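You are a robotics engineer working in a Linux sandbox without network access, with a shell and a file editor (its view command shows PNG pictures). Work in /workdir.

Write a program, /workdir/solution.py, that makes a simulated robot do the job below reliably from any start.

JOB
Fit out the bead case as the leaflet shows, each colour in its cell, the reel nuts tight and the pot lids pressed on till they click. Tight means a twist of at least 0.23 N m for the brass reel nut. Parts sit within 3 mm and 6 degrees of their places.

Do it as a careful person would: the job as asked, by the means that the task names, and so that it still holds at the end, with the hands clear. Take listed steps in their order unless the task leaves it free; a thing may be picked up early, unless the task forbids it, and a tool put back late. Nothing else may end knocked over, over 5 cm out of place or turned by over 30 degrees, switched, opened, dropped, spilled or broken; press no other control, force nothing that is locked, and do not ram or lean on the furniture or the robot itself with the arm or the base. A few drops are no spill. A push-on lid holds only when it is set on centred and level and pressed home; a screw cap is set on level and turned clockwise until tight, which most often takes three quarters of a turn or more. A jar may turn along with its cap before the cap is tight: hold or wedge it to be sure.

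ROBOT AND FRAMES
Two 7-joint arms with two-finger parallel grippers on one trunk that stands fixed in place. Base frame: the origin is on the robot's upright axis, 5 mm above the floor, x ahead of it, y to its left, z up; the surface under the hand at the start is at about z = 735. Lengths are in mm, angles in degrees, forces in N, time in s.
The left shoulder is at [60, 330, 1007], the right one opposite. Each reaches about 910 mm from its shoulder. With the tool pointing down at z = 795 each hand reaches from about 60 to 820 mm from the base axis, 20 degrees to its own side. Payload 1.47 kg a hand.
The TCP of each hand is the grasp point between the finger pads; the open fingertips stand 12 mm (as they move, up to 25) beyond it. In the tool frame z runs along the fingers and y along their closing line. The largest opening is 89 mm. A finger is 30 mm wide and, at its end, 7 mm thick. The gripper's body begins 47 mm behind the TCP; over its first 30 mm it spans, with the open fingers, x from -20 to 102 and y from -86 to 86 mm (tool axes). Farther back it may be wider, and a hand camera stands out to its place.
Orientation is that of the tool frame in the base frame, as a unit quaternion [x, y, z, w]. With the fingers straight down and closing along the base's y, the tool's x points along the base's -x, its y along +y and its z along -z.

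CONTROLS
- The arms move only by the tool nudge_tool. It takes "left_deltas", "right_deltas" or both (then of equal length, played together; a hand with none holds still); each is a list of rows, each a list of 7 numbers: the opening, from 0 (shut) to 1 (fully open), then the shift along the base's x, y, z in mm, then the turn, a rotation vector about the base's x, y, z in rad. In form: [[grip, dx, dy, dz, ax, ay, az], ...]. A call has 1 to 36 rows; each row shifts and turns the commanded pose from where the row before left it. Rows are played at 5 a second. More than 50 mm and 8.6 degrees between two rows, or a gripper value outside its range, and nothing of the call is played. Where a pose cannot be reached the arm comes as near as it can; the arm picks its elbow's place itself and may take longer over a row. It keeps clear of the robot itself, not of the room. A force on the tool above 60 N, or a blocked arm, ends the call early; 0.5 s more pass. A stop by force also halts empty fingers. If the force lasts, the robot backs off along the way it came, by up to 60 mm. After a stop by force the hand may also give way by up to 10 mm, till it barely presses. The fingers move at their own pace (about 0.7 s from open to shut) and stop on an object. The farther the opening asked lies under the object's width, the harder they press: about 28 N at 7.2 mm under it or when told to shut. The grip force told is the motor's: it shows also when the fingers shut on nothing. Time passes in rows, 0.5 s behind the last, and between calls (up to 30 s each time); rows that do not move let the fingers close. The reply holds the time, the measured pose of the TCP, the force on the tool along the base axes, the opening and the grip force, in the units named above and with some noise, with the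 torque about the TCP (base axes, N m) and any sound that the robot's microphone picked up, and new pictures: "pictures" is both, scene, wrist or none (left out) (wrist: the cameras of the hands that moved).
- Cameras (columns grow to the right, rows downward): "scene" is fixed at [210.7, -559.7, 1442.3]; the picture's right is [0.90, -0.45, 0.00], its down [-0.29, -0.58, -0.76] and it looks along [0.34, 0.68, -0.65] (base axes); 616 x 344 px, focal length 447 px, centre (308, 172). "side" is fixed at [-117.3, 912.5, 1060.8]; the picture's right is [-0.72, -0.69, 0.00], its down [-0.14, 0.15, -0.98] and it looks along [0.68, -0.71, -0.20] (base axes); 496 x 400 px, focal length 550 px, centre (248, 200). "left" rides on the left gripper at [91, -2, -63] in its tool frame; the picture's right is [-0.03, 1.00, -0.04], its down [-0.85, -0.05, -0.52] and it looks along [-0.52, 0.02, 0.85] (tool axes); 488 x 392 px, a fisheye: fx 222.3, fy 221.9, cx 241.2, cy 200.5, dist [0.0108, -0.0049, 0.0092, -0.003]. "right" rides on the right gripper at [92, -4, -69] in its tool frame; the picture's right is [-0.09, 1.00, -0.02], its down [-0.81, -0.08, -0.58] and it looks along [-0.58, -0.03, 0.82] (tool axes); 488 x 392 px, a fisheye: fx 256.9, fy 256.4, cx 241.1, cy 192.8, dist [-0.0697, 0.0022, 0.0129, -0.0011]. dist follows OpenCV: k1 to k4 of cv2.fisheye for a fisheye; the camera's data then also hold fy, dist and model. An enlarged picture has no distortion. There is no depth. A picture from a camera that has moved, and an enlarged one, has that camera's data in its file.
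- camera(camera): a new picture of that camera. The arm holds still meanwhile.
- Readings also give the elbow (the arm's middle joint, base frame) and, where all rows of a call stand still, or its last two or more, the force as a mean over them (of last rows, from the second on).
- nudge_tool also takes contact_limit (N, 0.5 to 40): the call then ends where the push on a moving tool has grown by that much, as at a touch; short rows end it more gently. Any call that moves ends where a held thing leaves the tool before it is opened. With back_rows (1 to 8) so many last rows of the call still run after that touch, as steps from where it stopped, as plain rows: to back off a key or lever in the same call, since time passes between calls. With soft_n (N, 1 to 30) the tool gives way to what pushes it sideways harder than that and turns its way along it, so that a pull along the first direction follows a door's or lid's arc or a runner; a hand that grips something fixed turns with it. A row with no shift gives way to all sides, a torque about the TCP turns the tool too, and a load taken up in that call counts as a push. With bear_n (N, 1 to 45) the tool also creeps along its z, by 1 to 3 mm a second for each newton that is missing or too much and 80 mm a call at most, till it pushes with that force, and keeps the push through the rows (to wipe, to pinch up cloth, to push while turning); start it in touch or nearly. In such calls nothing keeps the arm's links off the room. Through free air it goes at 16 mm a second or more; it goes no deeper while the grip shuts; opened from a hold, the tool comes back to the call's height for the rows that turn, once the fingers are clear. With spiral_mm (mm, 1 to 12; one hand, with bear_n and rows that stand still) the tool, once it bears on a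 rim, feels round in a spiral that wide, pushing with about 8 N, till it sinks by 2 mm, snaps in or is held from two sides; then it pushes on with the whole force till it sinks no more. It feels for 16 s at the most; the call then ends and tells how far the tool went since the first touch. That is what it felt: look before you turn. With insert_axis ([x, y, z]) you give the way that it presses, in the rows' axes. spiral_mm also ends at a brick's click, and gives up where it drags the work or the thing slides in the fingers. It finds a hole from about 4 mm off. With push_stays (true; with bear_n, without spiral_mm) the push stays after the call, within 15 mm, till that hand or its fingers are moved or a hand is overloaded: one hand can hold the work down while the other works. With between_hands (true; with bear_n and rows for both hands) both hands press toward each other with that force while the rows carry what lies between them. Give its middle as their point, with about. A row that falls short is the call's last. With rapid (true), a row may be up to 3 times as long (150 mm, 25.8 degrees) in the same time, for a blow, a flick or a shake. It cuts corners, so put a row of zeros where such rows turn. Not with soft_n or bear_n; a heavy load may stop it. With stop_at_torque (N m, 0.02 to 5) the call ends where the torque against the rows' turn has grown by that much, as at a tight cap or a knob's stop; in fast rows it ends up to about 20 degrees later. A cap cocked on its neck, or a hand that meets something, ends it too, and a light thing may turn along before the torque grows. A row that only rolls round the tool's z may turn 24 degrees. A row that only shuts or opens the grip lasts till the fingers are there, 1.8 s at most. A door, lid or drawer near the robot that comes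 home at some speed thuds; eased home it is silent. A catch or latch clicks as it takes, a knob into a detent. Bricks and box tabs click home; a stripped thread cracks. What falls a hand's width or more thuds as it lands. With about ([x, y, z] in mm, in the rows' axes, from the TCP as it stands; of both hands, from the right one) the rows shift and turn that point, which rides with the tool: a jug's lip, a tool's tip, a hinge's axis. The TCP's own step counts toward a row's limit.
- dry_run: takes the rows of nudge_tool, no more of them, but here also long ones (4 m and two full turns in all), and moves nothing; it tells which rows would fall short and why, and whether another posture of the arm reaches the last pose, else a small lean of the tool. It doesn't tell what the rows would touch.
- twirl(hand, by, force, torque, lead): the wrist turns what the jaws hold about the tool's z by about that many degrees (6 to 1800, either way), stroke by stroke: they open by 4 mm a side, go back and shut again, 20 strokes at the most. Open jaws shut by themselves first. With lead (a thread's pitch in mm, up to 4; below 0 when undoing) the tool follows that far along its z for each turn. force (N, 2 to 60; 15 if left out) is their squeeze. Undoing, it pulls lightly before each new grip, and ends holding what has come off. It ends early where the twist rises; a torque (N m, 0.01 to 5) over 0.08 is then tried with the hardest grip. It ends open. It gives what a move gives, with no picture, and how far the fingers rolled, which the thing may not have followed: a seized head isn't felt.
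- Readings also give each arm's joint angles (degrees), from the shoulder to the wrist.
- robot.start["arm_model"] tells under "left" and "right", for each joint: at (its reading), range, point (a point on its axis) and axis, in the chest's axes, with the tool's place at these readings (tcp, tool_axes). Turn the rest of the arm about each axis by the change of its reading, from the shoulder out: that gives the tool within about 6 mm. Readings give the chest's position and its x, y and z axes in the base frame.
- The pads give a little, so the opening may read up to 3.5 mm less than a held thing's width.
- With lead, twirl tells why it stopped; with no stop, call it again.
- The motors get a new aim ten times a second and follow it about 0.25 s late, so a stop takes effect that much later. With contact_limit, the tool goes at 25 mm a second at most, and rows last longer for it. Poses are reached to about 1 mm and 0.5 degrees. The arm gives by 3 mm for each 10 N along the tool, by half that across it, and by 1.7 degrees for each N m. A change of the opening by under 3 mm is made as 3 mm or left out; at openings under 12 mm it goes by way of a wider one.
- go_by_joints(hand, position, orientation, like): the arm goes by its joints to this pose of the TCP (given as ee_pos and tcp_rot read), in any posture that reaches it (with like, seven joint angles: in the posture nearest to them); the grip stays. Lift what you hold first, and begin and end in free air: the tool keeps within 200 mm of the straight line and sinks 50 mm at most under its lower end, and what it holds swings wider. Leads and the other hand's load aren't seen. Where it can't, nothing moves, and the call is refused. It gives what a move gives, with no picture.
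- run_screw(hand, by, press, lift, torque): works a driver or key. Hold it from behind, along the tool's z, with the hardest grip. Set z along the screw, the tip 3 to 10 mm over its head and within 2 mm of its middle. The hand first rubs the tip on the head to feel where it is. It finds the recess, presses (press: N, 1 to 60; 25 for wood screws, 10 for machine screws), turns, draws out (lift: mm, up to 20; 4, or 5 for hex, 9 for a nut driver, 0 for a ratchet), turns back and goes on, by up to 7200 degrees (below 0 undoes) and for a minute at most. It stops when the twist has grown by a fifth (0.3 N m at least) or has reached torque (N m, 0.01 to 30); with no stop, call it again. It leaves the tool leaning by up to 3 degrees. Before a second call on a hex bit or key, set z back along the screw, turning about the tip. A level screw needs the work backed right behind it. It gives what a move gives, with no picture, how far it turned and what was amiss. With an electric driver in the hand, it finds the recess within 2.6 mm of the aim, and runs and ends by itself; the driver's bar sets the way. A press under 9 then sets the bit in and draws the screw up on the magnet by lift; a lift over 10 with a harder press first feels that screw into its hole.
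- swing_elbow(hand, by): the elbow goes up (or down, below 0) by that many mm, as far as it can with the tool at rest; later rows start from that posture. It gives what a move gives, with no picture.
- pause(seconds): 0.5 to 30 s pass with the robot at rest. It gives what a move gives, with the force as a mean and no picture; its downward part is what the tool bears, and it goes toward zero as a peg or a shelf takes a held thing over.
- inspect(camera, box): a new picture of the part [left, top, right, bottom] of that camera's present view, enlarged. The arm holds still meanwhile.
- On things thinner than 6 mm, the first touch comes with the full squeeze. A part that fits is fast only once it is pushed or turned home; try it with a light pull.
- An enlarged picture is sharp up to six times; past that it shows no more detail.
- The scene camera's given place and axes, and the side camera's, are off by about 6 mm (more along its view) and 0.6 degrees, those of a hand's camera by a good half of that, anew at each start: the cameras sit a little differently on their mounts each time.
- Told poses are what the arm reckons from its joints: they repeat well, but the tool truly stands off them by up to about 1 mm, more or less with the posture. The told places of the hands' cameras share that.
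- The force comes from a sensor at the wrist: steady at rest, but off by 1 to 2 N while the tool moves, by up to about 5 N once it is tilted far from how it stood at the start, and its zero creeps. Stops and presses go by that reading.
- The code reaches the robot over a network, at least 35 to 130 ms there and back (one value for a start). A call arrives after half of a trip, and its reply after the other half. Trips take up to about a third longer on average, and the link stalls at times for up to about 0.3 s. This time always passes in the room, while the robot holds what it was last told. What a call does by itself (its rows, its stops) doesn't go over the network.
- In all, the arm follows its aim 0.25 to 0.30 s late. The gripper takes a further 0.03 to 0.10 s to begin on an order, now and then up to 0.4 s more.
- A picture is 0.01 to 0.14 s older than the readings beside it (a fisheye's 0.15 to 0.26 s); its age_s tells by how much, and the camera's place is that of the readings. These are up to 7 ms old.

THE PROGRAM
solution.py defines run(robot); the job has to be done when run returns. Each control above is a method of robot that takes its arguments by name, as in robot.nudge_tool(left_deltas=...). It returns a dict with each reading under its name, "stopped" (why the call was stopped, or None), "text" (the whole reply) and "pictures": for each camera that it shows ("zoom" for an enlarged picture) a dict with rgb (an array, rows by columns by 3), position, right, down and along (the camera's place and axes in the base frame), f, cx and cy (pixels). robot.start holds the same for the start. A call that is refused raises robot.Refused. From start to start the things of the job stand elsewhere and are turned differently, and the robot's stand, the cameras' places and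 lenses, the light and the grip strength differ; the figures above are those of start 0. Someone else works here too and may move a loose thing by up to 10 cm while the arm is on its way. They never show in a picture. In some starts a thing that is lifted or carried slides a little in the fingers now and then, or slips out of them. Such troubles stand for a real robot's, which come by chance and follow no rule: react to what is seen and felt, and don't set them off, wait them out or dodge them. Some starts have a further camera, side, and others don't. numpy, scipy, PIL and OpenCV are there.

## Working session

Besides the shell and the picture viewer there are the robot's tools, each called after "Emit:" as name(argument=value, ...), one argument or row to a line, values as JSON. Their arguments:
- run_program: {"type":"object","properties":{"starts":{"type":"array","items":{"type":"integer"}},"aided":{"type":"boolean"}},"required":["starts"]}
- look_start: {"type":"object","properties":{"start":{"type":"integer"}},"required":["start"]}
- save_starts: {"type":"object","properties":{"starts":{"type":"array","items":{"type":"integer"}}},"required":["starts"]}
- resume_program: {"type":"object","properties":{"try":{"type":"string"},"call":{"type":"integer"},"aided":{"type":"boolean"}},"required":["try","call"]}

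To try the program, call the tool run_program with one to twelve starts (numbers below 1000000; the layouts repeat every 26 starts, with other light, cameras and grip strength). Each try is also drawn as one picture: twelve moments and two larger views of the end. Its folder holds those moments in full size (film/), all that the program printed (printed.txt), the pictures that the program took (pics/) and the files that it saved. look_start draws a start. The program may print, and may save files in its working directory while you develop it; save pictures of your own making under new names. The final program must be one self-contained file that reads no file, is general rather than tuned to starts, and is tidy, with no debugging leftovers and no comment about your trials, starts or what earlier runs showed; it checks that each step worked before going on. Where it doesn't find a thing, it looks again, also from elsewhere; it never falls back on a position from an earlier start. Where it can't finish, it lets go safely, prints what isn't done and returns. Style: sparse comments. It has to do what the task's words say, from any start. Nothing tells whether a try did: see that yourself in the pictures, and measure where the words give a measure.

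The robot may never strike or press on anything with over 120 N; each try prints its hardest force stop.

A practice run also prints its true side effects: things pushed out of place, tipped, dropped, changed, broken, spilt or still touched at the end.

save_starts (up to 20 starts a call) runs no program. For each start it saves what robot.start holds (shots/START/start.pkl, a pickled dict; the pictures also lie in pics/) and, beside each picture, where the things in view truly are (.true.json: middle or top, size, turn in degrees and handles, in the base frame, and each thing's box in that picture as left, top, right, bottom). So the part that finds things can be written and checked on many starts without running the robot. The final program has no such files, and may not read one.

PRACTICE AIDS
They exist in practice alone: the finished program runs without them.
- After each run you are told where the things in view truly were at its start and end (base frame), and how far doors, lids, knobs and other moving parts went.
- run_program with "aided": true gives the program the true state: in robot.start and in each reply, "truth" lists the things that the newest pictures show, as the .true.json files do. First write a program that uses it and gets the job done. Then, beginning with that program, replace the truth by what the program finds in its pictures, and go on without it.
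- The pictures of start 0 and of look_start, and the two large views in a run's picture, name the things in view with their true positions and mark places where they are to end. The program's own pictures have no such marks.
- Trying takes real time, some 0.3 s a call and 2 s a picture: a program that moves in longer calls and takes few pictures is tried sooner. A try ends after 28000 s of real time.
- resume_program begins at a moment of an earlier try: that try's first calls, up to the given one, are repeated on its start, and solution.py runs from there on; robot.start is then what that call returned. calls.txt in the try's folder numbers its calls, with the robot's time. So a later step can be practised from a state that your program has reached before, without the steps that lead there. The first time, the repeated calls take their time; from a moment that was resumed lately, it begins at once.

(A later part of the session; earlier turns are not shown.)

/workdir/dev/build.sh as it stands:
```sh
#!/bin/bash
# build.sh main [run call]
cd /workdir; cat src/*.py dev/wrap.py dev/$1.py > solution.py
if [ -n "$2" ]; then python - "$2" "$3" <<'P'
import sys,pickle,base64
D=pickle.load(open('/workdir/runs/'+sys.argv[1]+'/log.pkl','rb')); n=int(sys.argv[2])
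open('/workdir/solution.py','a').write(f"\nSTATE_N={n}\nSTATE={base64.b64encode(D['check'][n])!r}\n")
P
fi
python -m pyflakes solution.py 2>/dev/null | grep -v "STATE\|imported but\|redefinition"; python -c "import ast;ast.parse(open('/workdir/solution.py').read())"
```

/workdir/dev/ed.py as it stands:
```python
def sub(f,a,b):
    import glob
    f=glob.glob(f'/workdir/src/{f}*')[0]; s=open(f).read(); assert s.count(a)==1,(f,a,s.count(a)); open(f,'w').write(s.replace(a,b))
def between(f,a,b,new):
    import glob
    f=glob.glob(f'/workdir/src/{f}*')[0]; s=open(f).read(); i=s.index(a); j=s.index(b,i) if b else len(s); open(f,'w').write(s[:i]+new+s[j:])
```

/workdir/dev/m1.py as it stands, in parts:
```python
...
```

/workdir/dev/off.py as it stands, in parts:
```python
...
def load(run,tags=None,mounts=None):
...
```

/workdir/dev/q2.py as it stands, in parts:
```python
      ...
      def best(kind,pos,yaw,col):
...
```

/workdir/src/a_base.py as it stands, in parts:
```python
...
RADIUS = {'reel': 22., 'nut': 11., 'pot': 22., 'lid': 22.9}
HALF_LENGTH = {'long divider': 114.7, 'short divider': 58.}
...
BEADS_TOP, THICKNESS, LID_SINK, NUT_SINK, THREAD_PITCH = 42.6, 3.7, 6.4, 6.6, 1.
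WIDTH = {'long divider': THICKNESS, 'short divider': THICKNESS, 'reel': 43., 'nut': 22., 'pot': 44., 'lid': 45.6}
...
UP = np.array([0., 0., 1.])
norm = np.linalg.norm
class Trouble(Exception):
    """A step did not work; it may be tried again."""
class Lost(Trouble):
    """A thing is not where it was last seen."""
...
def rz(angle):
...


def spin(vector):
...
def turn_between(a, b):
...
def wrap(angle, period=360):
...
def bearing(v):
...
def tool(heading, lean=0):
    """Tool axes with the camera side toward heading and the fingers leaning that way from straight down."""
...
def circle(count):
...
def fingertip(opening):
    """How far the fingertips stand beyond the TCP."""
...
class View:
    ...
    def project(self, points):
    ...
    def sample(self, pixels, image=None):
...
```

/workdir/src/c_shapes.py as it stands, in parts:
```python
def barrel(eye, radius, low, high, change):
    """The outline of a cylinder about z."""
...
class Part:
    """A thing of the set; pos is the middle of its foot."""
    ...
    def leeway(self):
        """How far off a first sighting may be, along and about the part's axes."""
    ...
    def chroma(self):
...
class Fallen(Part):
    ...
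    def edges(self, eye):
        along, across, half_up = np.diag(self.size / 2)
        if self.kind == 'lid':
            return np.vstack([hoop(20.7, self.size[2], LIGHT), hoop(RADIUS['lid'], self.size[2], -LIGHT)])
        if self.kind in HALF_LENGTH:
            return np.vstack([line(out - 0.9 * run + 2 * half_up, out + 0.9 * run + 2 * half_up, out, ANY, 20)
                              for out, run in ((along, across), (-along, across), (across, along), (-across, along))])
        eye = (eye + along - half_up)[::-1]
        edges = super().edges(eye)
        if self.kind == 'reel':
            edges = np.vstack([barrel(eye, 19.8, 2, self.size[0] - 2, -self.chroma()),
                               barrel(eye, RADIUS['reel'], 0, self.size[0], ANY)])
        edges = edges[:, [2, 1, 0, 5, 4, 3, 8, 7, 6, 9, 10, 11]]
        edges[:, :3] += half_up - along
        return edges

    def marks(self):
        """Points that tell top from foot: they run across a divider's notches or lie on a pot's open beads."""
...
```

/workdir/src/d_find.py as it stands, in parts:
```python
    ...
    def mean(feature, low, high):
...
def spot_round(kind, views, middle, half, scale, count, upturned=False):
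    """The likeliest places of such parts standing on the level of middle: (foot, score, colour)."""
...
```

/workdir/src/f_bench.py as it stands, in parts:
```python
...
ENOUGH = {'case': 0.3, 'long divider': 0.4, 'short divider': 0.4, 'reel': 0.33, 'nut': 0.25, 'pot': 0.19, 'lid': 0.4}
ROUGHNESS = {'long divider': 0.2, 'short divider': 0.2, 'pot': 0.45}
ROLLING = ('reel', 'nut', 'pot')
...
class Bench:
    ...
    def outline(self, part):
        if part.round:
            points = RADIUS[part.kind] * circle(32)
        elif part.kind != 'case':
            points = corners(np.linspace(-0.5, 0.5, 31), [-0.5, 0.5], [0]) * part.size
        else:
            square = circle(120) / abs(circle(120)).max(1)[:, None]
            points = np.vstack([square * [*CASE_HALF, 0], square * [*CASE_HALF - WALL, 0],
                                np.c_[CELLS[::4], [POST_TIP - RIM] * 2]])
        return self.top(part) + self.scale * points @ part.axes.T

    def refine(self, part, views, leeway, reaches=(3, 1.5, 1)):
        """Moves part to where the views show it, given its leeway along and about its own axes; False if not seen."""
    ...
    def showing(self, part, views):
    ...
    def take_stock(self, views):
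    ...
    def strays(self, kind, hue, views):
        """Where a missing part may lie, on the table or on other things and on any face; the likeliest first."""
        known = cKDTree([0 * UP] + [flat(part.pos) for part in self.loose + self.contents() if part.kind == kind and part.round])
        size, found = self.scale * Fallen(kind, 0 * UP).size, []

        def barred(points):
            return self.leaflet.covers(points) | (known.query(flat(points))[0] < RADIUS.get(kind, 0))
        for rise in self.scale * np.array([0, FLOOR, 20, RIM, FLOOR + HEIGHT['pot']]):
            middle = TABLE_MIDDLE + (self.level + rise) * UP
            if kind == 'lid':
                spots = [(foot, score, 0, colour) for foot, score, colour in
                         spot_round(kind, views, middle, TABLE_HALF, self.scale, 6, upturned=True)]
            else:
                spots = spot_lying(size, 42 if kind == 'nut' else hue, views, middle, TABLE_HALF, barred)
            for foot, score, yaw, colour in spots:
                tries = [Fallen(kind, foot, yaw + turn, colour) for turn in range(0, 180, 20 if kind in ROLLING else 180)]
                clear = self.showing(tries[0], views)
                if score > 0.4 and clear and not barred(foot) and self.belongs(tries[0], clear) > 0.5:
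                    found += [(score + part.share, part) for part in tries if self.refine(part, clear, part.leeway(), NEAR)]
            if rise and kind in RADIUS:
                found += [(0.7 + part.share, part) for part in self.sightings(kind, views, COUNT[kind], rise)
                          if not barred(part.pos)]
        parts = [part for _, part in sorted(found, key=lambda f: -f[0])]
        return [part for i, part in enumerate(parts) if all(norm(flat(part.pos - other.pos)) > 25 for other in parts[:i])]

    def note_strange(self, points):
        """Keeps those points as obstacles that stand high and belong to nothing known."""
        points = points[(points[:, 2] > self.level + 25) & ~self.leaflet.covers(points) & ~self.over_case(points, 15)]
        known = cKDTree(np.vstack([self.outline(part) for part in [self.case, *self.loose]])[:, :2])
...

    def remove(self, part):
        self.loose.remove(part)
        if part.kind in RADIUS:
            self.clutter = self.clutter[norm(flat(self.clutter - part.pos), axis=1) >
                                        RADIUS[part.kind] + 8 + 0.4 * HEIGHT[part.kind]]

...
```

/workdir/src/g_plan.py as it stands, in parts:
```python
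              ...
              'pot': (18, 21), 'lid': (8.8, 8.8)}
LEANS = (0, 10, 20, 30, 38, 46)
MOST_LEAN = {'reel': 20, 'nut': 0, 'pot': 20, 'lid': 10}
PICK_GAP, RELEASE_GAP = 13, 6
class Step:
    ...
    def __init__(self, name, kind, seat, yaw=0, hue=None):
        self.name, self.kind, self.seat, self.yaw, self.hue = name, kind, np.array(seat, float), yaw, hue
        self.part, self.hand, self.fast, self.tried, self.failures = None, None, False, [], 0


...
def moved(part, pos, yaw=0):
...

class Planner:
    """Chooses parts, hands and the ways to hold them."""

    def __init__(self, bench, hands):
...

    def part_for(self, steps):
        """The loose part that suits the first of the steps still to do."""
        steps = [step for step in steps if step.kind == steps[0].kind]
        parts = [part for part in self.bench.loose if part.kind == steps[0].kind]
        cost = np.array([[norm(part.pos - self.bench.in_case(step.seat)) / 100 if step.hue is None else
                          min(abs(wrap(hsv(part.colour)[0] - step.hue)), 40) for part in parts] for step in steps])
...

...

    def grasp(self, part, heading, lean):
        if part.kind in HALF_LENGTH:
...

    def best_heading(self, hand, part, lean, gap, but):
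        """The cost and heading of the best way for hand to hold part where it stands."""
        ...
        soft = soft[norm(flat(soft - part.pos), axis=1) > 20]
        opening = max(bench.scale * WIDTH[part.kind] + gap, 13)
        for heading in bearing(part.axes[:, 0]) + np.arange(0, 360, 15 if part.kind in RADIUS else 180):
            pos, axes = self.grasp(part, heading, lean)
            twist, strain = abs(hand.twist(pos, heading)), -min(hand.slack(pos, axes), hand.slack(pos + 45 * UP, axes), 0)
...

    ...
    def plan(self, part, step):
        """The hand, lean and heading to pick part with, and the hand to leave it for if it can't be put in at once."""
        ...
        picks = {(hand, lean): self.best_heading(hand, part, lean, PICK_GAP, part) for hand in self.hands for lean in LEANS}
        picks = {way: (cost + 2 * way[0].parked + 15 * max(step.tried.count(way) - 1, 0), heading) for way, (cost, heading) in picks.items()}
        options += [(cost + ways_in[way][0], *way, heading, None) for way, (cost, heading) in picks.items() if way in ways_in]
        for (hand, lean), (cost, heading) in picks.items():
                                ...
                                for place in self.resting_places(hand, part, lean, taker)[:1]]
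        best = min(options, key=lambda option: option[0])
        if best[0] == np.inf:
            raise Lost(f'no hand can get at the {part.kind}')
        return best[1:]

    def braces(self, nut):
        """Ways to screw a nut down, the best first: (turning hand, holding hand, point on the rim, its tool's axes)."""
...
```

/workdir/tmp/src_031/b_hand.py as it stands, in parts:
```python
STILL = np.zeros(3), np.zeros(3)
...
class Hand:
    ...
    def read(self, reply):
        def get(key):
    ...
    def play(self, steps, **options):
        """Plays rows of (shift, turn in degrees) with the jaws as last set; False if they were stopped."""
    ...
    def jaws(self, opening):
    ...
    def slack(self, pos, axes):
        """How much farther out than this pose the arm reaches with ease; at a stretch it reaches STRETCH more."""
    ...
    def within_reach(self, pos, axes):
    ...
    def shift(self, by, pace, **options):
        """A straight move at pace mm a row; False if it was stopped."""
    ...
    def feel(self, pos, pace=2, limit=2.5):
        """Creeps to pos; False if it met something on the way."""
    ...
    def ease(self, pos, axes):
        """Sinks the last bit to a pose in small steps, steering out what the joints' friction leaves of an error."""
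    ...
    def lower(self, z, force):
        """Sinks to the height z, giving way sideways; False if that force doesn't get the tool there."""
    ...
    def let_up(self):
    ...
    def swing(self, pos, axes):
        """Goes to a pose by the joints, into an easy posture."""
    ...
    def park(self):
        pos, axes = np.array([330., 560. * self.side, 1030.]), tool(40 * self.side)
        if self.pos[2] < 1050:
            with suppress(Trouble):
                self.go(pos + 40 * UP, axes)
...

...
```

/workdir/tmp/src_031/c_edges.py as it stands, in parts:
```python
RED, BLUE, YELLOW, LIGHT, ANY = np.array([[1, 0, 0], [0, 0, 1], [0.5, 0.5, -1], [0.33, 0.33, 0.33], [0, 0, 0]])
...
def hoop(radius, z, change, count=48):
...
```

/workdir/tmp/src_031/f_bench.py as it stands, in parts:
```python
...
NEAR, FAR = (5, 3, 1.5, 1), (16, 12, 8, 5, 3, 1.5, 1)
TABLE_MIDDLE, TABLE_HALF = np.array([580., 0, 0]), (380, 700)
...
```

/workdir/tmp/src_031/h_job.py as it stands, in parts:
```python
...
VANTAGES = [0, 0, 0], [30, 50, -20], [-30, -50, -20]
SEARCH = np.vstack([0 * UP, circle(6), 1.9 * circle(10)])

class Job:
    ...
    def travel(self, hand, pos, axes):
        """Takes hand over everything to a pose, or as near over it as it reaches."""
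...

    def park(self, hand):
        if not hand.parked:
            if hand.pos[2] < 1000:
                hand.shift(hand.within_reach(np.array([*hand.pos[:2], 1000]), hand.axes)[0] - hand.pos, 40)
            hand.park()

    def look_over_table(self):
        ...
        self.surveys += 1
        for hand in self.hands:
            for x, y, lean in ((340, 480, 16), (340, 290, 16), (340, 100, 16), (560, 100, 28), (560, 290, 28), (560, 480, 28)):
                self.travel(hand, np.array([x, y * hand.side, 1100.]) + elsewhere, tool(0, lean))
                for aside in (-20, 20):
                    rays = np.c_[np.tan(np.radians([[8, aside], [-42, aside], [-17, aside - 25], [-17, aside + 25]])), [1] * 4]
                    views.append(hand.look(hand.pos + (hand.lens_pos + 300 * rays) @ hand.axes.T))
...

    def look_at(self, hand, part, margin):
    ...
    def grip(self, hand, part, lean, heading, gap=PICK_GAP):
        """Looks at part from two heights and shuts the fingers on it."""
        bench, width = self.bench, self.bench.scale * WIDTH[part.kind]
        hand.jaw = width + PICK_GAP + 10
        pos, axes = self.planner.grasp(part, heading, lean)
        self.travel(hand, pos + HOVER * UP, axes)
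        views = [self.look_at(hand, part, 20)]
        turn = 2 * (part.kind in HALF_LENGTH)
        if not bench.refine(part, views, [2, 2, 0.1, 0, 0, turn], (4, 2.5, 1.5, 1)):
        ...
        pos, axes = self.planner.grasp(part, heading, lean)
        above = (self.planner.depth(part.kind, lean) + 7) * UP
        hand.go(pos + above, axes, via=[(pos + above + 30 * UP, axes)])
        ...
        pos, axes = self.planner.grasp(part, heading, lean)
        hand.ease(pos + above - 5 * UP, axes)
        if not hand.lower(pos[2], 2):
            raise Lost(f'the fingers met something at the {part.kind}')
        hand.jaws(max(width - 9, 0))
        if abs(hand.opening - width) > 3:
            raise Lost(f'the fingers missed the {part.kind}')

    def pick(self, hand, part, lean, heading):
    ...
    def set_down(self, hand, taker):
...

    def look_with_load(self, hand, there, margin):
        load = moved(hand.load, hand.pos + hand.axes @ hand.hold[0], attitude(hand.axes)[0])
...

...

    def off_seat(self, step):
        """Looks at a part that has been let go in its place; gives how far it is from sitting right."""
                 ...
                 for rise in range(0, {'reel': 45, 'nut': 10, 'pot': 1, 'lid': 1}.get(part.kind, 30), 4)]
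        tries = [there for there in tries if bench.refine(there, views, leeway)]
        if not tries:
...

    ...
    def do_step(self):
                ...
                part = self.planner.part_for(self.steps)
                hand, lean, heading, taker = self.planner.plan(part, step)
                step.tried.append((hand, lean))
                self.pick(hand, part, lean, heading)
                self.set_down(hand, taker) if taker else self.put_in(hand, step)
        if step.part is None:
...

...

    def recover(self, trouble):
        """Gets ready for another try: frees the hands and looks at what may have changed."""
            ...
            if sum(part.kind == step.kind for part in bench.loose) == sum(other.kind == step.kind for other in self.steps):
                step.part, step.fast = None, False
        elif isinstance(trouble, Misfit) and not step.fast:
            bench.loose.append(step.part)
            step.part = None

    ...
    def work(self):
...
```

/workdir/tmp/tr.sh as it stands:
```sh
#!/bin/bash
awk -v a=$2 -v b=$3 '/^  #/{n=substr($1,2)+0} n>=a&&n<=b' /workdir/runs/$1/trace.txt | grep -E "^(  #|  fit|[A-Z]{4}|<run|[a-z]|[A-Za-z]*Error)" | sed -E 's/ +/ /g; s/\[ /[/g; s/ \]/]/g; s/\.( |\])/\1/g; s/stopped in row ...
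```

View /workdir/tmp/a.png

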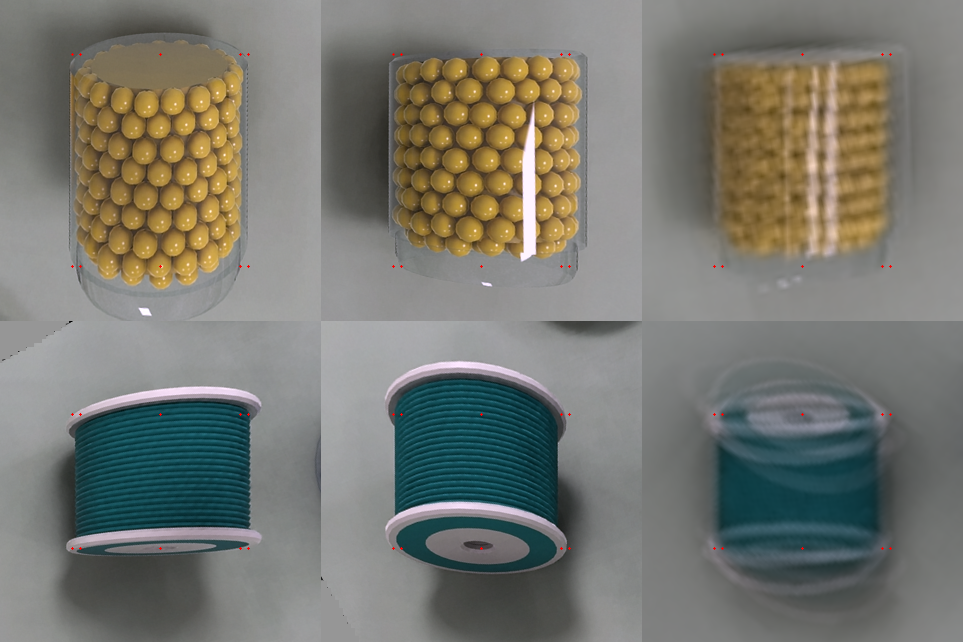

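```bash
cd /workdir; cat > tmp/e.py <<'E'
exec(open('/workdir/dev/ed.py').read())
sub('c_s',"""        edges = super().edges(eye)
        if self.kind == 'reel':
            edges = np.vstack([barrel(eye, 19.8, 2, self.size[0] - 2, -self.chroma()),
                               barrel(eye, RADIUS['reel'], 0, self.size[0], ANY)])
""","""        radius, low, high = {'pot': (20.2, 2, 43), 'reel': (20.3, 2, 31.4), 'nut': (11, 0.6, 11.4)}[self.kind]
        edges = barrel(eye, radius, low, high, -self.chroma())
        if self.kind == 'reel':
            flanges = barrel(eye, RADIUS['reel'], 0.4, 33, ANY)
            joins = [hoop(radius, z, ANY)[circle(48) @ eye > radius] for z in (low, high)]
            edges = np.vstack([edges[edges[:, 5] != 0], flanges[flanges[:, 5] == 0], *joins])
""")
sub('f_',"clear = self.showing(tries[0], views)","clear = sorted(self.showing(tries[0], views), key=lambda view: norm(view.pos - foot))[:4]")
sub('f_',"    def note_strange(",'''    def variation(self, part, views):
        view = max(views, key=lambda view: (view.pos - part.pos) @ part.axes[:, 0])
        colours = view.sample(view.project(part.pos + self.scale * part.marks() @ part.axes.T))
        return norm(colours.std(0)) / (colours.mean() + 1)

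    def note_strange(''')
sub('f_',"        if part.kind in RADIUS:\n            self.clutter","        if part.round:\n            self.clutter")
# planner
sub('g_',"LEANS = (0,","FALLEN_GRIP = {'reel': (-12, 30), 'nut': (-16, 18), 'pot': (-11, 30), 'lid': (0, 8.8)}\nLEANS = (0,")
sub('g_',"""        steps = [step for step in steps if step.kind == steps[0].kind]
        parts = [part for part in self.bench.loose if part.kind == steps[0].kind]
""","""        if steps[0].stray in self.bench.loose:
            return steps[0].stray
        parts = [part for part in self.bench.loose if part.kind == steps[0].kind]
        steps = steps[:1] + [step for step in steps[1:] if step.kind == steps[0].kind and step.hue is not None]
""")
sub('g_',"        self.part, self.hand, self.fast, self.tried, self.failures = None, None, False, [], 0\n",
"        self.taken = self.part = self.stray = self.hand = None\n        self.fast, self.tried, self.failures = False, [], 0\n")
between('g_',"    def grasp(","    def best_heading",'''    def grasp(self, part, heading, lean, side=0):
        """The tool's pose for holding part; a fallen one is held so that its top stays free for the other hand."""
        bench = self.bench
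        if not part.round:
            heading += wrap(bearing(part.axes[:, 0]) - heading, 180)
        axes, tip = tool(heading, lean), fingertip(bench.scale * part.size[1])
        if isinstance(part, Fallen):
            along, depth = FALLEN_GRIP.get(part.kind, (35 * side, THICKNESS))
            top = bench.top(part) + along * part.axes[:, 0]
        else:
            back, depth = {'long divider': 26 + lean, 'short divider': 28}.get(part.kind, 0), self.depth(part.kind, lean)
            top = bench.top(part) - back * rz(heading)[:, 0]
        pos = top - axes @ [-0.27 * lean, 0, tip]
        pos[2] = top[2] - depth - axes[2] @ [-15, 0, tip]
        return pos, axes

''')
sub('g_',"opening = max(bench.scale * WIDTH[part.kind] + gap, 13)","opening = max(bench.scale * part.size[1] + gap, 13)")
sub('g_',"15 if part.kind in RADIUS else 180):\n            pos, axes = self.grasp(part, heading, lean)","15 if part.round else 180):\n            pos, axes = self.grasp(part, heading, lean, hand.side)")
sub('g_',"    def braces(",'''    def rescue(self, part, step):
        """The hand, lean and heading to pick a fallen part with, and the hand that takes it over."""
        ways_in, options = self.ways_in(part, step), []
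        for hand, taker in (self.hands, self.hands[::-1]):
            for lean in LEANS[:3]:
                cost, heading = self.best_heading(hand, part, lean, PICK_GAP, part)
                cost += lean + min(ways_in[taker, 0][0], 60) + 15 * step.tried.count((hand, lean))
                options.append((cost, hand, lean, heading, taker))
        return cheapest(options, part)

    def braces(''')
sub('g_',"""        best = min(options, key=lambda option: option[0])
        if best[0] == np.inf:
            raise Lost(f'no hand can get at the {part.kind}')
        return best[1:]
""","        return cheapest(options, part)\n")
sub('g_',"class Planner:","""def cheapest(options, part):
    cost, *way = min(options, key=lambda option: option[0])
    if cost == np.inf:
        raise Lost(f'no hand can get at the {part.kind}')
    return way


class Planner:""")
sub('g_',"        picks = {way: (cost + 2 * way[0].parked + 15 * max(step.tried.count(way) - 1, 0), heading) for way, (cost, heading) in picks.items()}",
"        picks = {way: (cost + 2 * way[0].parked + 15 * max(step.tried.count(way) - 1, 0), heading)\n                 for way, (cost, heading) in picks.items()}")
# job
s=open('/workdir/src/h_job.py').read()
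s=s.replace("self.planner.grasp(part, heading, lean)","self.planner.grasp(part, heading, lean, hand.side)"); open('/workdir/src/h_job.py','w').write(s)
sub('h_',"self.bench.scale * WIDTH[part.kind]","self.bench.scale * part.size[1]")
sub('h_',"turn = 2 * (part.kind in HALF_LENGTH)","turn = 2 * (not part.round)")
sub('h_',"above = (self.planner.depth(part.kind, lean) + 7) * UP","above = (bench.outline(part)[:, 2].max() + 7 - pos[2] - axes[2] @ [-15, 0, fingertip(width)]) * UP")
sub('h_',"""        hand.ease(pos + above - 5 * UP, axes)
        if not hand.lower(pos[2], 2):
""","""        hand.ease(pos + above - 5 * UP, axes)
        if part.size[2] == THICKNESS:
            hand.feel(pos - 6 * UP, 0.7, 2)
            hand.let_up()
            hand.shift((fingertip(width) - fingertip(hand.opening) + 0.5) * UP, 2)
        elif not hand.lower(pos[2], 2):
""")
sub('h_',"    def look_with_load(",'''    def hand_over(self, giver, taker):
        """Sets a fallen part right: the giver holds it out and the taker, reaching in level, takes it by its top."""
        fallen, scale, toward = giver.load, self.bench.scale, rz(-90 * giver.side)
        lying = toward @ (rz(90) if fallen.kind in HALF_LENGTH else spin([0, -90 * fallen.round, 0]))
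        standing = toward @ spin([0, 90, 0]) @ rz(90 * giver.side * (fallen.kind not in ROLLING))
        backward = not fallen.round and giver.axes[:, 0] @ fallen.axes[:, 0] < 0
        axes = lying @ rz(180 * backward) @ giver.hold[1].T
        self.rise(giver)
        giver.swing(MEETING - scale * fallen.size[2] / 2 * lying[:, 2] - axes @ giver.hold[0], axes)

        part, ahead = moved(fallen, 0 * UP), toward[:, 0]
        width, (grip, upright) = scale * part.size[1], self.planner.grasp(part, 0, 0)
        grip += 3 * (part.kind == 'nut') * UP
        pos, axes = MEETING + standing @ (grip - scale * part.size[2] / 2 * UP), standing @ upright
        taker.jaws(width + 24)
        taker.swing(pos + 250 * ahead, axes)
        for distance, pace in ((60, 35), (28, 10)):
            taker.play([(STILL[0], turn_between(taker.axes, axes))])
            taker.shift(pos + distance * ahead - taker.pos, pace)
        if not taker.feel(pos) and norm(taker.pos - pos) > 4:
            taker.shift(150 * ahead, 30)
            raise Trouble(f'the {part.kind} is in the way of the other hand')
        taker.jaws(max(width - 9, 0))
        if abs(taker.opening - width) > 3 + 8 * (part.kind in HALF_LENGTH):
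            taker.jaws(width + 24)
            taker.shift(150 * ahead, 30)
            raise Trouble(f'the other hand has missed the {part.kind}')
        giver.load = None
        giver.jaws(giver.opening + 16)
        giver.shift(-45 * giver.axes[:, 2], 9)
        taker.load, taker.load_width, taker.hold = part, min(taker.opening, width), (-grip @ upright, upright.T)
        taker.shift(200 * ahead, 35)
        giver.park()
        taker.swing(MEETING + 280 * ahead, tool(0))

    def look_with_load(''')
sub('h_',"""    def park(self, hand):
        if not hand.parked:
            if hand.pos[2] < 1000:
                hand.shift(hand.within_reach(np.array([*hand.pos[:2], 1000]), hand.axes)[0] - hand.pos, 40)
            hand.park()
""","""    def rise(self, hand):
        if hand.pos[2] < 1000:
            hand.shift(hand.within_reach(np.array([*hand.pos[:2], 1000]), hand.axes)[0] - hand.pos, 40)

    def park(self, hand):
        if not hand.parked:
            self.rise(hand)
            hand.park()
""")
sub('b_',"        if self.pos[2] < 1050:\n","        if self.pos[2] < 1050 and self.axes[2, 2] < -0.5:\n")
sub('h_',"SEARCH =","MEETING = np.array([430., 0, 1010])\nSEARCH =")
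sub('h_',"""                hand, lean, heading, taker = self.planner.plan(part, step)
                step.tried.append((hand, lean))
                self.pick(hand, part, lean, heading)
""","""                fallen = isinstance(part, Fallen)
                hand, lean, heading, taker = (self.planner.rescue if fallen else self.planner.plan)(part, step)
                step.tried.append((hand, lean))
                self.pick(hand, part, lean, heading)
                step.taken, step.hand = moved(part, part.pos), hand
                if fallen:
                    self.hand_over(hand, taker)
                    hand, taker = taker, taker if part.kind in RADIUS else None
""")
sub('h_',"""        for hand in self.hands:
            if hand.load:
                self.set_down(hand, hand)
            elif not hand.parked:
""","""        for hand in sorted(self.hands, key=lambda hand: bool(hand.load)):
            if hand.load:
                if hand.axes[2, 2] > -0.5:
                    hand.swing(MEETING + [0, 280 * hand.side, 0], hand.hold[1].T)
                self.set_down(hand, hand)
            elif not hand.parked:
""")
sub('h_',"""                step.part, step.fast = None, False
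        elif""","""                step.part, step.fast = None, False
            else:
                self.seek(step, views)
        elif""")
sub('h_',"    def recover(self, trouble):",'''    def study(self, guess):
        """Looks at a stray part from both its ends; gives it as it truly lies, or None if it isn't there."""
        bench, views = self.bench, []
        hand = max(self.hands, key=lambda hand: hand.slack(guess.pos, tool(0)))
        hand.jaw = 75
        for twist in sorted(np.clip(hand.twist(guess.pos, bearing(guess.axes[:, 0]) + turn), -140, 140) for turn in (0, 180)):
            self.travel(hand, bench.top(guess) + 120 * UP, tool(bearing(guess.pos - hand.shoulder) + twist))
            views.append(self.look_at(hand, guess, 20))
        if not bench.refine(guess, views, guess.leeway(), (8, *NEAR)):
            return None
        if isinstance(guess, Fallen) and not guess.round:
            turned = copy(guess)
            turned.axes = guess.axes @ rz(180)
            guess = max(guess, turned, key=lambda part: bench.variation(part, views))
            bench.refine(guess, views, guess.leeway(), (8, *NEAR))
        return guess

    def seek(self, step, views):
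        """Looks for a missing part: first in its own place, then wherever it may have fallen."""
        placed, step.part = step.part, step.part or step.taken
        with suppress(Lost):
            if step.part:
                self.off_seat(step, 0 if placed else SURE[step.kind])
                return
        step.part = placed
        step.stray = next(filter(None, map(self.study, self.bench.strays(step.kind, step.hue, views)[:3])), None)
        if step.stray:
            self.bench.loose.append(step.stray)
            step.part, step.fast = None, False

    def recover(self, trouble):''')
sub('h_',"def off_seat(self, step):","def off_seat(self, step, least_share=0):")
sub('h_',"if bench.refine(there, views, leeway)]","if bench.refine(there, views, leeway) and there.share >= least_share]")
sub('f_',"ROUGHNESS =","SURE = {'long divider': 0.45, 'short divider': 0.6, 'reel': 0.43, 'nut': 0.4, 'pot': 0.19, 'lid': 0.55}\nROUGHNESS =")
E
python tmp/e.py; cat > tmp/p.py <<'E'
exec(open('/workdir/dev/off.py').read())
D,V=load('031_start52'); job=job_at(D); b=job.bench
S=[v for v in V if v.tag.startswith('look_over')]
b.take_stock(S)
for kind,k,c in (('pot',2,50),('reel',4,180)):
    hue=c and min((s.hue for s in job.steps if s.kind==kind),key=lambda h:abs(wrap(h-c)))
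    t=time.time(); R=b.strays(kind,hue,S); print(kind,hue,f'{time.time()-t:.0f}s',[(type(p).__name__,p.pos.round(1),round(bearing(p.axes[:,0])),round(p.share,2)) for p in R])
    if R:
        p=R[0]; vs=V[-10+k:][:2]
        for turn in (0,180):
            q=copy(p); q.axes=p.axes@rz(turn); ok=b.refine(q,vs,q.leeway(),(8,5,3,1.5,1))
            print('   ',ok,q.pos,turn_between(np.eye(3),q.axes),round(q.share,2),'var',b.variation(q,vs))
D,V=load('029_start37',['look_over']); job=job_at(D,1069); b=job.bench
for k in range(3):
    S=[v for v in V if v.n>1028][24*k:24*k+24]
    print([(type(p).__name__,p.pos.round(1),round(p.share,2)) for p in b.strays('lid',None,S)], np.round([s[1] for s in spot_round('lid',S,TABLE_MIDDLE+b.level*UP,TABLE_HALF,b.scale,4,True)],2))
E
cat >> dev/off.py <<'E'
def upgrade(job):
    b=job.bench
    for p in [b.case,*b.loose,*b.fitted,*[s.part for s in job.steps if s.part]]:
        if not hasattr(p,'size'): q=Part(p.kind,p.pos); p.size,p.round=q.size,q.round
    for s in job.steps: s.__dict__.setdefault('stray',None); s.__dict__.setdefault('taken',None)
    return job
_ja=job_at
def job_at(D,n=None): return upgrade(_ja(D,n))
E
python tmp/p.py
```

```text
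pot 50.93922 11s [('Fallen', array([395.4, 475.2, 735. ]), 169, np.float64(0.39))]
    True [395.74 475.08 735.69] [  0.    -0.   170.55] 0.7 var 0.6396374
    True [402.95 473.95 735.48] [-0.   -0.   -9.04] 0.6 var 0.02798832
reel 184.08266 11s [('Fallen', array([593.4, 462.1, 733.9]), 41, np.float64(0.49))]
    True [591.81 462.12 733.9 ] [ 0.   -0.   40.38] 0.47 var 0.20248729
    True [591.82 462.12 733.91] [   0.      0.   -139.59] 0.46 var 0.044480313
[('Fallen', array([704.5, 457.9, 748.5]), np.float64(0.91))] [0.78 0.65 0.4  0.39]
[('Fallen', array([704.3, 457.5, 749.4]), np.float64(0.84))] [0.8  0.65 0.41 0.38]
[('Fallen', array([704.6, 457.4, 748.8]), np.float64(0.84))] [0.8  0.67 0.47 0.42]
```

```bash
cd /workdir; cat > tmp/e.py <<'E'
exec(open('/workdir/dev/ed.py').read())
sub('h_',"if abs(taker.opening - width) > 3 + 8 * (part.kind in HALF_LENGTH):","if not width - 2.5 < taker.opening < width + 10:")
E
python tmp/e.py; cp dev/m1.py dev/m5.py; cat >> dev/m5.py <<'E'
def main(job):
    b=job.bench
    for p in [b.case,*b.loose]: q=Part(p.kind,p.pos); p.size,p.round=q.size,q.round
    for s in job.steps: s.stray=s.taken=None
    job.steps=[s for s in job.steps if s.kind not in('nut','lid')]
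    job.work()
E
dev/build.sh m5 031_start52 219; sed -n '217,221p' runs/031_start52/calls.txt
```

```text
217 345.0 s inspect
218 366.8 s nudge_tool
219 368.4 s go_by_joints
220 373.7 s nudge_tool
221 373.7 s inspect
```

Emit:
resume_program(
  try="031_start52",
  call=219,
  aided=true,
)

```text
start 52: the program ran to its end; ended at 1574 s after 791 calls; force stops 0; side effects: none; picture: runs/032_start52/film.png
truly, at the start (base frame, mm): oak bead case middle [513.0, 104.0, 762.0], turned 93.0 degrees; long divider middle [662.0, 92.0, 755.0], turned -56.0 degrees; short divider middle [644.0, -83.0, 755.0], turned -160.0 degrees; short divider middle [658.0, -121.0, 755.0], turned -160.0 degrees; short divider middle [672.0, -160.0, 755.0], turned -160.0 degrees; orange bead pot middle [438.0, 343.0, 762.0], turned -26.0 degrees; green bead pot middle [520.0, -80.0, 762.0], turned 6.0 degrees; yellow bead pot middle [409.0, 526.0, 762.0], turned 175.0 degrees; blue bead pot middle [537.0, 514.0, 762.0], turned -178.0 degrees; purple bead pot middle [706.0, 487.0, 762.0], turned -169.0 degrees; red bead pot middle [655.0, 261.0, 762.0], turned -27.0 degrees; pink cord reel middle [438.0, -78.0, 752.0], turned 13.0 degrees; teal cord reel middle [585.0, 356.0, 752.0], turned -131.0 degrees; white pot lid middle [652.0, 389.0, 741.0], turned 96.0 degrees; white pot lid middle [338.0, 338.0, 741.0], turned -37.0 degrees; white pot lid middle [516.0, 432.0, 741.0], turned 85.0 degrees
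truly, at the end (base frame, mm): oak bead case middle [482.0, 99.0, 762.0], turned 92.0 degrees; long divider middle [482.0, 99.0, 757.0], turned 92.0 degrees; short divider middle [484.0, 43.0, 757.0], turned -178.0 degrees; short divider middle [483.0, 99.0, 757.0], turned -178.0 degrees; short divider middle [481.0, 156.0, 757.0], turned -178.0 degrees; orange bead pot middle [457.0, 14.0, 769.0], turned -84.0 degrees; green bead pot middle [455.0, 70.0, 769.0], turned 37.0 degrees; yellow bead pot middle [453.0, 126.0, 769.0], turned 39.0 degrees; blue bead pot middle [512.0, 15.0, 769.0], turned 125.0 degrees; purple bead pot middle [511.0, 72.0, 769.0], turned 133.0 degrees; red bead pot middle [509.0, 128.0, 769.0], turned -25.0 degrees; pink cord reel middle [508.0, 185.0, 759.0], turned 14.0 degrees; teal cord reel middle [452.0, 183.0, 759.0], turned -30.0 degrees; white pot lid middle [652.0, 389.0, 741.0], turned 96.0 degrees; white pot lid middle [338.0, 338.0, 741.0], turned -37.0 degrees; white pot lid middle [516.0, 432.0, 741.0], turned 85.0 degrees
Setback: no long divider for this place is to be seen
Setback: no short divider for this place is to be seen
Setback: it found no way there; nothing moved
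Setback: the short divider is not where it was
Setback: no reel for this place is to be seen
Setback: the reel is not where it was
Setback: no pot for this place is to be seen
The bead case is fitted out.
```

```bash
cd /workdir; grep -E "hand_over|^TROUBLE|^STEP|fit (study|see_load|grip)" runs/032_start52/trace.txt | awk '/^STEP/{s=$0; p=0} /study|hand_over|TROUBLE/{p=1} p' | sed -E 's/ +/ /g; s/\[ /[/g; s/ \]/]/g; s/\.( |\])/\1/g; s/<do_step//; s/<persist//; s/<hand_over//' | cut -c1-170 | head -90
```

```text
TROUBLE Lost no long divider for this place is to be seen
 fit study<seek long divider [259, 261] share 0.88 d [-0.07 0.29 0.11] [-0.71 0.04 -0.01] at [419.33 264.65 735.19] ERR [0.33 -0.31 0.19]
 fit study<seek long divider [259, 261] share 0.88 d [0 -0 0] [-0.06 0 0.01] at [419.33 264.65 735.2] ERR [0.33 -0.31 0.2]
 #277 t469 R rise [372 243.3 999.1] [-0.1 0.5] F [0.1 0.4 -0.5] T 0.02 o 29.3 q [37 50 -35 76]
 #278 t473 R swing [465.4 0.2 1034.3] [179.9 0.5] F [-0.1 0 -0.2] T 0.0 o 29.3 q [-23 99 -51 -106]
 #279 t474 L rest<jaws [329.9 560.1 1030.3] [39.9 -0.1] F [-0.1 -0.4 0] T -0.03 o 27.6 g 0.0 q [-38 -1 0 0]
 #280 t476 L swing [403.8 275.5 1010.2] [-45 45] F [-0.3 -0.4 -0.1] T -0.04 o 27.6 q [-68 36 61 -54]
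 #281 t477 L hand_over<do_step [403.8 275.7 1010.1] [143.2 -143.1] F [-0.2 -0.4 0] T -0.04 o 27.6 q [-68 36 61 -54]
 #282 t479 L hand_over<do_step [403.5 85 1009.4] [153.4 -153.4] F [-0.1 -0.4 0.2] T -0.06 o 27.6 q [-50 49 91 -54]
 #283 t480 L hand_over<do_step [403.6 85.5 1009.7] [-45 45] F [-0.2 -0.3 0.1] T -0.04 o 27.6 q [-50 48 91 -54]
 #284 t481 L hand_over<do_step [404.5 53.1 1010.5] [-45 45] F [0 -0.1 0.1] T -0.08 o 27.6 q [-46 51 96 -53]
 #285 t485 L feel [404.1 25.3 1010.6] [-45 45] F [0 -0.4 0.1] T -0.06 o 27.6 q [-43 54 100 -53]
 #286 t486 L rest<jaws [404.1 25.3 1010.5] [0 0] F [0 -0.5 0.1] T -0.06 o 4.1 g 25.8 q [-43 54 100 -53]
 #287 t487 R rest<jaws [465.2 0.2 1034.3] [179.9 0.3] F [0.1 0.2 0.1] T 0.02 o 45.2 g 0.0 q [-23 99 -51 -106]
 #288 t489 R hand_over<do_step [465.5 -0 1079.5] [179.9 0.3] F [0 -0.1 0.3] T 0.0 o 45.2 q [-21 100 -49 -109]
 #289 t491 L hand_over<do_step [404.4 225 1009.7] [-45 45] F [-0.2 -0.6 0] T -0.05 o 4.1 q [-63 38 68 -54]
 #290 t494 R swing<park [329.4 -559.7 1029.9] [-40 0] F [0.3 0.1 0.1] T 0.02 o 45.2 q [-39 -1 0 0]
 #291 t496 L swing [430.5 279.9 1009.8] [-0.1 -0.1] F [-0.2 -0.5 0.3] T -0.03 o 4.1 q [-18 22 8 0]
 fit see_load<line_up long divider [293] share 0.77 d [0 0.26 0] [0 -0 -0] at [481.15 98.75 838.76] ERR [0.13 -0.19 -0.24]
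 fit see_load<line_up long divider [295] share 0.67 d [0 -0.16 0] [0 -0 -0] at [481.94 98.94 779.57] ERR [-0.09 0 -0.43]
TROUBLE Lost no short divider for this place is to be seen
 fit study<seek short divider [416, 418] share 0.87 d [0.34 0.23 -0.2] [-0.79 -0.21 -0.01] at [519.31 -231.84 735.05] ERR [0.31 -0.86 0.05]
 fit study<seek short divider [416, 418] share 0.89 d [-0.13 -0 0.01] [-0.02 -0.19 0.03] at [519.18 -231.84 735.06] ERR [0.17 -0.86 0.06]
 #435 t704 R rise [484.1 -230.5 1000.2] [-1.6 -0.1] F [0 -0.3 -0.2] T 0.03 o 29.3 q [-46 55 12 4]
TROUBLE Refused it found no way there; nothing moved
TROUBLE Lost the short divider is not where it was
 fit study<seek short divider [495, 497] share 0.88 d [0.53 0.03 -0.03] [0.72 -0.09 0.02] at [349.69 239.07 734.83] ERR [-0.32 0.08 -0.17]
 fit study<seek short divider [495, 497] share 0.89 d [0 0 -0.02] [0.12 -0.02 0.02] at [349.68 239.08 734.82] ERR [-0.32 0.08 -0.18]
 #514 t838 L rise [366.4 269.7 999.8] [59.7 0.1] F [0.2 -0.5 -0.2] T -0.01 o 29.3 q [-17 23 13 57]
 #515 t839 L swing [465.5 -0.2 1034.4] [0 0.3] F [0.1 -0.6 -0.2] T -0.01 o 29.3 q [0 43 -8 45]
 #516 t841 R rest<jaws [329.8 -560.5 1030.1] [-40.2 -0.1] F [-0.1 0.1 -0.4] T 0.02 o 27.2 g 0.1 q [-39 -1 0 0]
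 #517 t843 R swing [401.7 -275.2 1010] [-179.9 179.9] F [0.7 -0.1 -0.3] T 0.11 o 27.2 q [-70 38 61 -54]
 #518 t844 R hand_over<do_step [401.7 -275.4 1009.9] [-180 -180] F [0.2 0 -0.3] T 0.06 o 27.2 q [-70 38 61 -54]
 #519 t846 R hand_over<do_step [402 -85.1 1010] [-134.9 -135.1] F [0.2 0 -0.1] T 0.05 o 27.2 q [-52 51 91 -53]
 #520 t846 R hand_over<do_step [402.6 -86.2 1010] [89.8 90.2] F [0.4 0 -0.1] T 0.1 o 27.2 q [-52 50 92 -53]
 #521 t848 R hand_over<do_step [401.6 -53.5 1010.1] [179.8 -179.8] F [0.6 -0.4 -0.3] T 0.11 o 27.2 q [-53 57 97 -53]
 #522 t851 R feel [401.4 -26.5 1009.9] [-153.6 -153.2] F [0.2 0 0] T 0.06 o 27.2 q [-50 60 101 -53]
 #523 t852 R rest<jaws [402.2 -27 1009.9] [63.3 63.6] F [0.2 0 0] T 0.06 o 4.1 g 25.6 q [-50 60 101 -53]
 #524 t853 L rest<jaws [465.3 -0.2 1034.5] [0.2 0.3] F [-0.1 -0.5 0] T -0.01 o 45.2 g 0.1 q [0 43 -8 45]
 #525 t855 L hand_over<do_step [465.1 -0.2 1080.1] [0.2 0.3] F [0 -0.6 0] T -0.02 o 45.2 q [1 43 -8 45]
 #526 t857 R hand_over<do_step [401.7 -227.1 1009.7] [56.1 56.5] F [0.5 0 -0.2] T 0.11 o 4.1 q [-64 38 68 -55]
 #527 t859 L swing<park [328.5 560.5 1030] [40.1 0.2] F [-0.1 -0.8 -0.2] T -0.02 o 45.2 q [-38 -1 0 0]
 #528 t861 R swing [429.8 -279.9 1010.1] [0 -0.3] F [0 0.2 -0.2] T 0.03 o 4.1 q [-17 22 8 0]
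 fit see_load<line_up short divider [530] share 0.83 d [-0.03 -0.41 0] [-0 0 -0] at [480.61 154.62 838.62] ERR [0.52 -0.42 1.62]
 fit see_load<line_up short divider [532] share 0.81 d [0.26 0.26 -0] [-0 -0 0] at [480.26 154.81 779.02] ERR [0.17 -0.2 2.02]
TROUBLE Lost no reel for this place is to be seen
 fit study<seek reel [593, 595] share 0.42 d [-1.84 -0.08 -0.93] [-0 0 2.93] at [592.44 462.68 735.45] ERR [0.44 -0.32 3.45]
 fit study<seek reel [593, 595] share 0.43 d [0 0 -0.22] [0 -0 0.72] at [592.44 462.68 735.23] ERR [0.44 -0.32 3.23]
TROUBLE Lost the reel is not where it was
 fit study<seek reel [641, 643] share 0.40 d [-0.47 1.59 -0.08] [0 0 2.37] at [592.38 462.39 735.28] ERR [0.38 -0.61 3.28]
 fit study<seek reel [641, 643] share 0.39 d [0.04 -0.27 0.08] [0 0 -0.62] at [592.59 462.22 735.37] ERR [0.59 -0.78 3.37]
 #659 t1066 L rise [581 453.3 1000.1] [41.1 10] F [0.2 -0.3 -0.3] T 0.01 o 43.3 q [5 -17 -4 31]
 #660 t1068 L swing [429.5 12.7 1027.9] [-89.7 10.1] F [0.5 -0.4 -0.1] T -0.04 o 43.3 q [14 22 10 -57]
 #661 t1070 R rest<jaws [329.4 -560.1 1029.9] [-40 0] F [-0.3 -0.3 -0.1] T 0.03 o 66.8 g 0.1 q [-38 -1 0 0]
 #662 t1072 R swing [429.7 -279.3 1010.2] [-89.8 -90] F [0.1 -0.1 -0.4] T 0.05 o 66.8 q [-81 53 59 39]
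 #663 t1073 R hand_over<do_step [429.7 -279.6 1010.1] [-90.2 -90] F [-0.1 0 -0.5] T 0.02 o 66.8 q [-81 52 59 39]
 #664 t1075 R hand_over<do_step [430.1 -89.2 1010.1] [-90.2 -90] F [0.5 -0.2 -0.3] T 0.1 o 66.8 q [-65 65 88 36]
 #665 t1075 R hand_over<do_step [430.1 -89.4 1010] [-90.2 -90] F [0.2 -0.3 -0.2] T 0.06 o 66.8 q [-65 65 88 36]
 #666 t1077 R hand_over<do_step [430.5 -57.1 1010] [-89.8 -90] F [0.4 -0.1 -0.4] T 0.09 o 66.8 q [-62 67 92 36]
 #667 t1080 R feel [430.4 -29.3 1009.8] [-89.8 -90] F [0.3 -0.4 -0.1] T 0.07 o 66.8 q [-62 73 94 36]
 #668 t1082 R rest<jaws [430.3 -29.6 1009.7] [-89.8 -90] F [-0.9 -1.4 -0.3] T 0.12 o 42.8 g 23.1 q [-63 73 94 36]
 #669 t1082 L rest<jaws [430.1 13.3 1027.7] [-90.1 10.1] F [0.4 -0.5 0.1] T -0.03 o 59.2 g 0.0 q [14 22 10 -57]
 #670 t1084 L hand_over<do_step [429.9 21.5 1072.3] [-90.1 10.1] F [0.3 -0.4 -0.1] T -0.03 o 59.2 q [13 21 10 -57]
 #671 t1086 R hand_over<do_step [430.5 -229.4 1009.9] [-89.8 -90] F [0.6 0 0] T 0.12 o 42.8 q [-79 57 66 38]
 #672 t1089 L swing<park [330.3 559.5 1029.7] [40.2 -0] F [0.3 -0.8 0.3] T -0.02 o 59.2 q [-38 -1 0 0]
 #673 t1091 R swing [429.5 -279.8 1010.1] [-0.2 0.2] F [-0.6 -0.1 -0.4] T 0.03 o 42.8 q [-17 22 8 0]
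 fit grip<pick reel [681] share 1.00 d [-1.29 0.04 0.02] [-0 0 0] at [529.68 -211.1 734.77] ERR [-0.32 -0.1 -0.23]
 fit grip<pick reel [683] share 0.99 d [0.15 -0.05 0.28] [-0 0 0] at [529.84 -211.11 735.04] ERR [-0.16 -0.11 0.04]
 fit grip<pick reel [681, 683] share 0.96 d [0.12 -0.03 0.25] [-0 0 0] at [529.81 -211.1 735.02] ERR [-0.19 -0.1 0.02]
 fit see_load<line_up reel [692] share 1.00 d [-0.23 -0.11 0.02] [0 0 -0] at [451.25 182.58 838.03] ERR [0.24 -0.61 0.03]
 fit see_load<line_up reel [692] share 1.00 d [-0.01 -0.12 0.22] [0 -0 -0] at [451.41 182.72 838.24] ERR [0.4 -0.47 0.24]
 fit see_load<line_up reel [692] share 1.00 d [-0.23 -0.11 0.02] [0 0 -0] at [451.25 182.58 838.03] ERR [0.24 -0.61 0.03]
 fit see_load<line_up reel [694] share 0.96 d [0.05 0.24 0.04] [0 0 -0] at [450.79 183.18 796.67] ERR [-0.14 0.13 -0.33]
 fit see_load<line_up reel [694] share 0.97 d [0.04 0.23 0.03] [0 0 -0] at [450.78 183.16 796.66] ERR [-0.15 0.12 -0.34]
 fit see_load<line_up reel [694] share 0.95 d [0.05 0.24 0.03] [0 0 -0] at [450.78 183.18 796.67] ERR [-0.15 0.13 -0.33]
TROUBLE Lost no pot for this place is to be seen
 fit study<seek pot [776, 778] share 0.71 d [1.56 -0.41 -0.96] [-0 0 3.26] at [395.05 475.25 734.38] ERR [-0.95 0.25 5.38]
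 fit study<seek pot [776, 778] share 0.75 d [-0.07 0.02 0.02] [0 0 -0.01] at [395.12 475.22 734.4] ERR [-0.88 0.22 5.4]
 #794 t1275 L rise [405.5 472.7 999] [-9.4 -0.1] F [0.4 -0.5 -0.4] T 0.0 o 43.5 q [-25 2 0 -32]
 #795 t1278 L swing [429.5 10.5 1026.2] [90.2 -0.1] F [0.5 -0.6 -0.4] T 0.0 o 43.5 q [-82 56 75 83]
 #796 t1279 R rest<jaws [330.3 -560.6 1030.4] [-40.1 0.1] F [-0.5 -0.1 -0.6] T 0.04 o 66.8 g 0.1 q [-39 0 0 0]
 #797 t1281 R swing [429.6 -282.3 1010.3] [-90 -90] F [0.3 -0.2 -0.1] T 0.08 o 66.8 q [-81 52 59 39]
 #798 t1282 R hand_over<do_step [429.6 -282.4 1009.9] [-90 -90] F [0.4 -0.1 -0.3] T 0.09 o 66.8 q [-81 52 59 39]
 #799 t1284 R hand_over<do_step [431 -92.1 1010.2] [-89.9 -89.9] F [-0.2 0.1 -0.2] T 0.01 o 66.8 q [-65 64 87 36]
 #800 t1285 R hand_over<do_step [430.8 -92.1 1010.1] [-90 -90] F [0.2 -0.1 -0.4] T 0.06 o 66.8 q [-65 64 87 36]
 #801 t1286 R hand_over<do_step [429.6 -59.9 1010.2] [-90 -90] F [0 0 -0.6] T 0.04 o 66.8 q [-62 66 92 36]
 #802 t1290 R feel [431.3 -31.7 1010.2] [-89.9 -90.1] F [0.3 -0.2 -0.5] T 0.08 o 66.8 q [-61 71 94 36]
 #803 t1291 R rest<jaws [430.2 -32.4 1010] [-90 -90] F [-2.3 -0.8 -0.3] T 0.22 o 43.5 g 27.5 q [-61 71 94 36]
 #804 t1292 L rest<jaws [430.3 10.7 1026.2] [90 -0.2] F [0.3 -0.6 0.2] T -0.01 o 59.2 g 0.1 q [-82 56 75 83]
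 #805 t1294 L hand_over<do_step [430.3 11.4 1071.4] [90.1 0] F [0.4 -0.7 0.2] T -0.01 o 59.2 q [-84 55 71 84]
```

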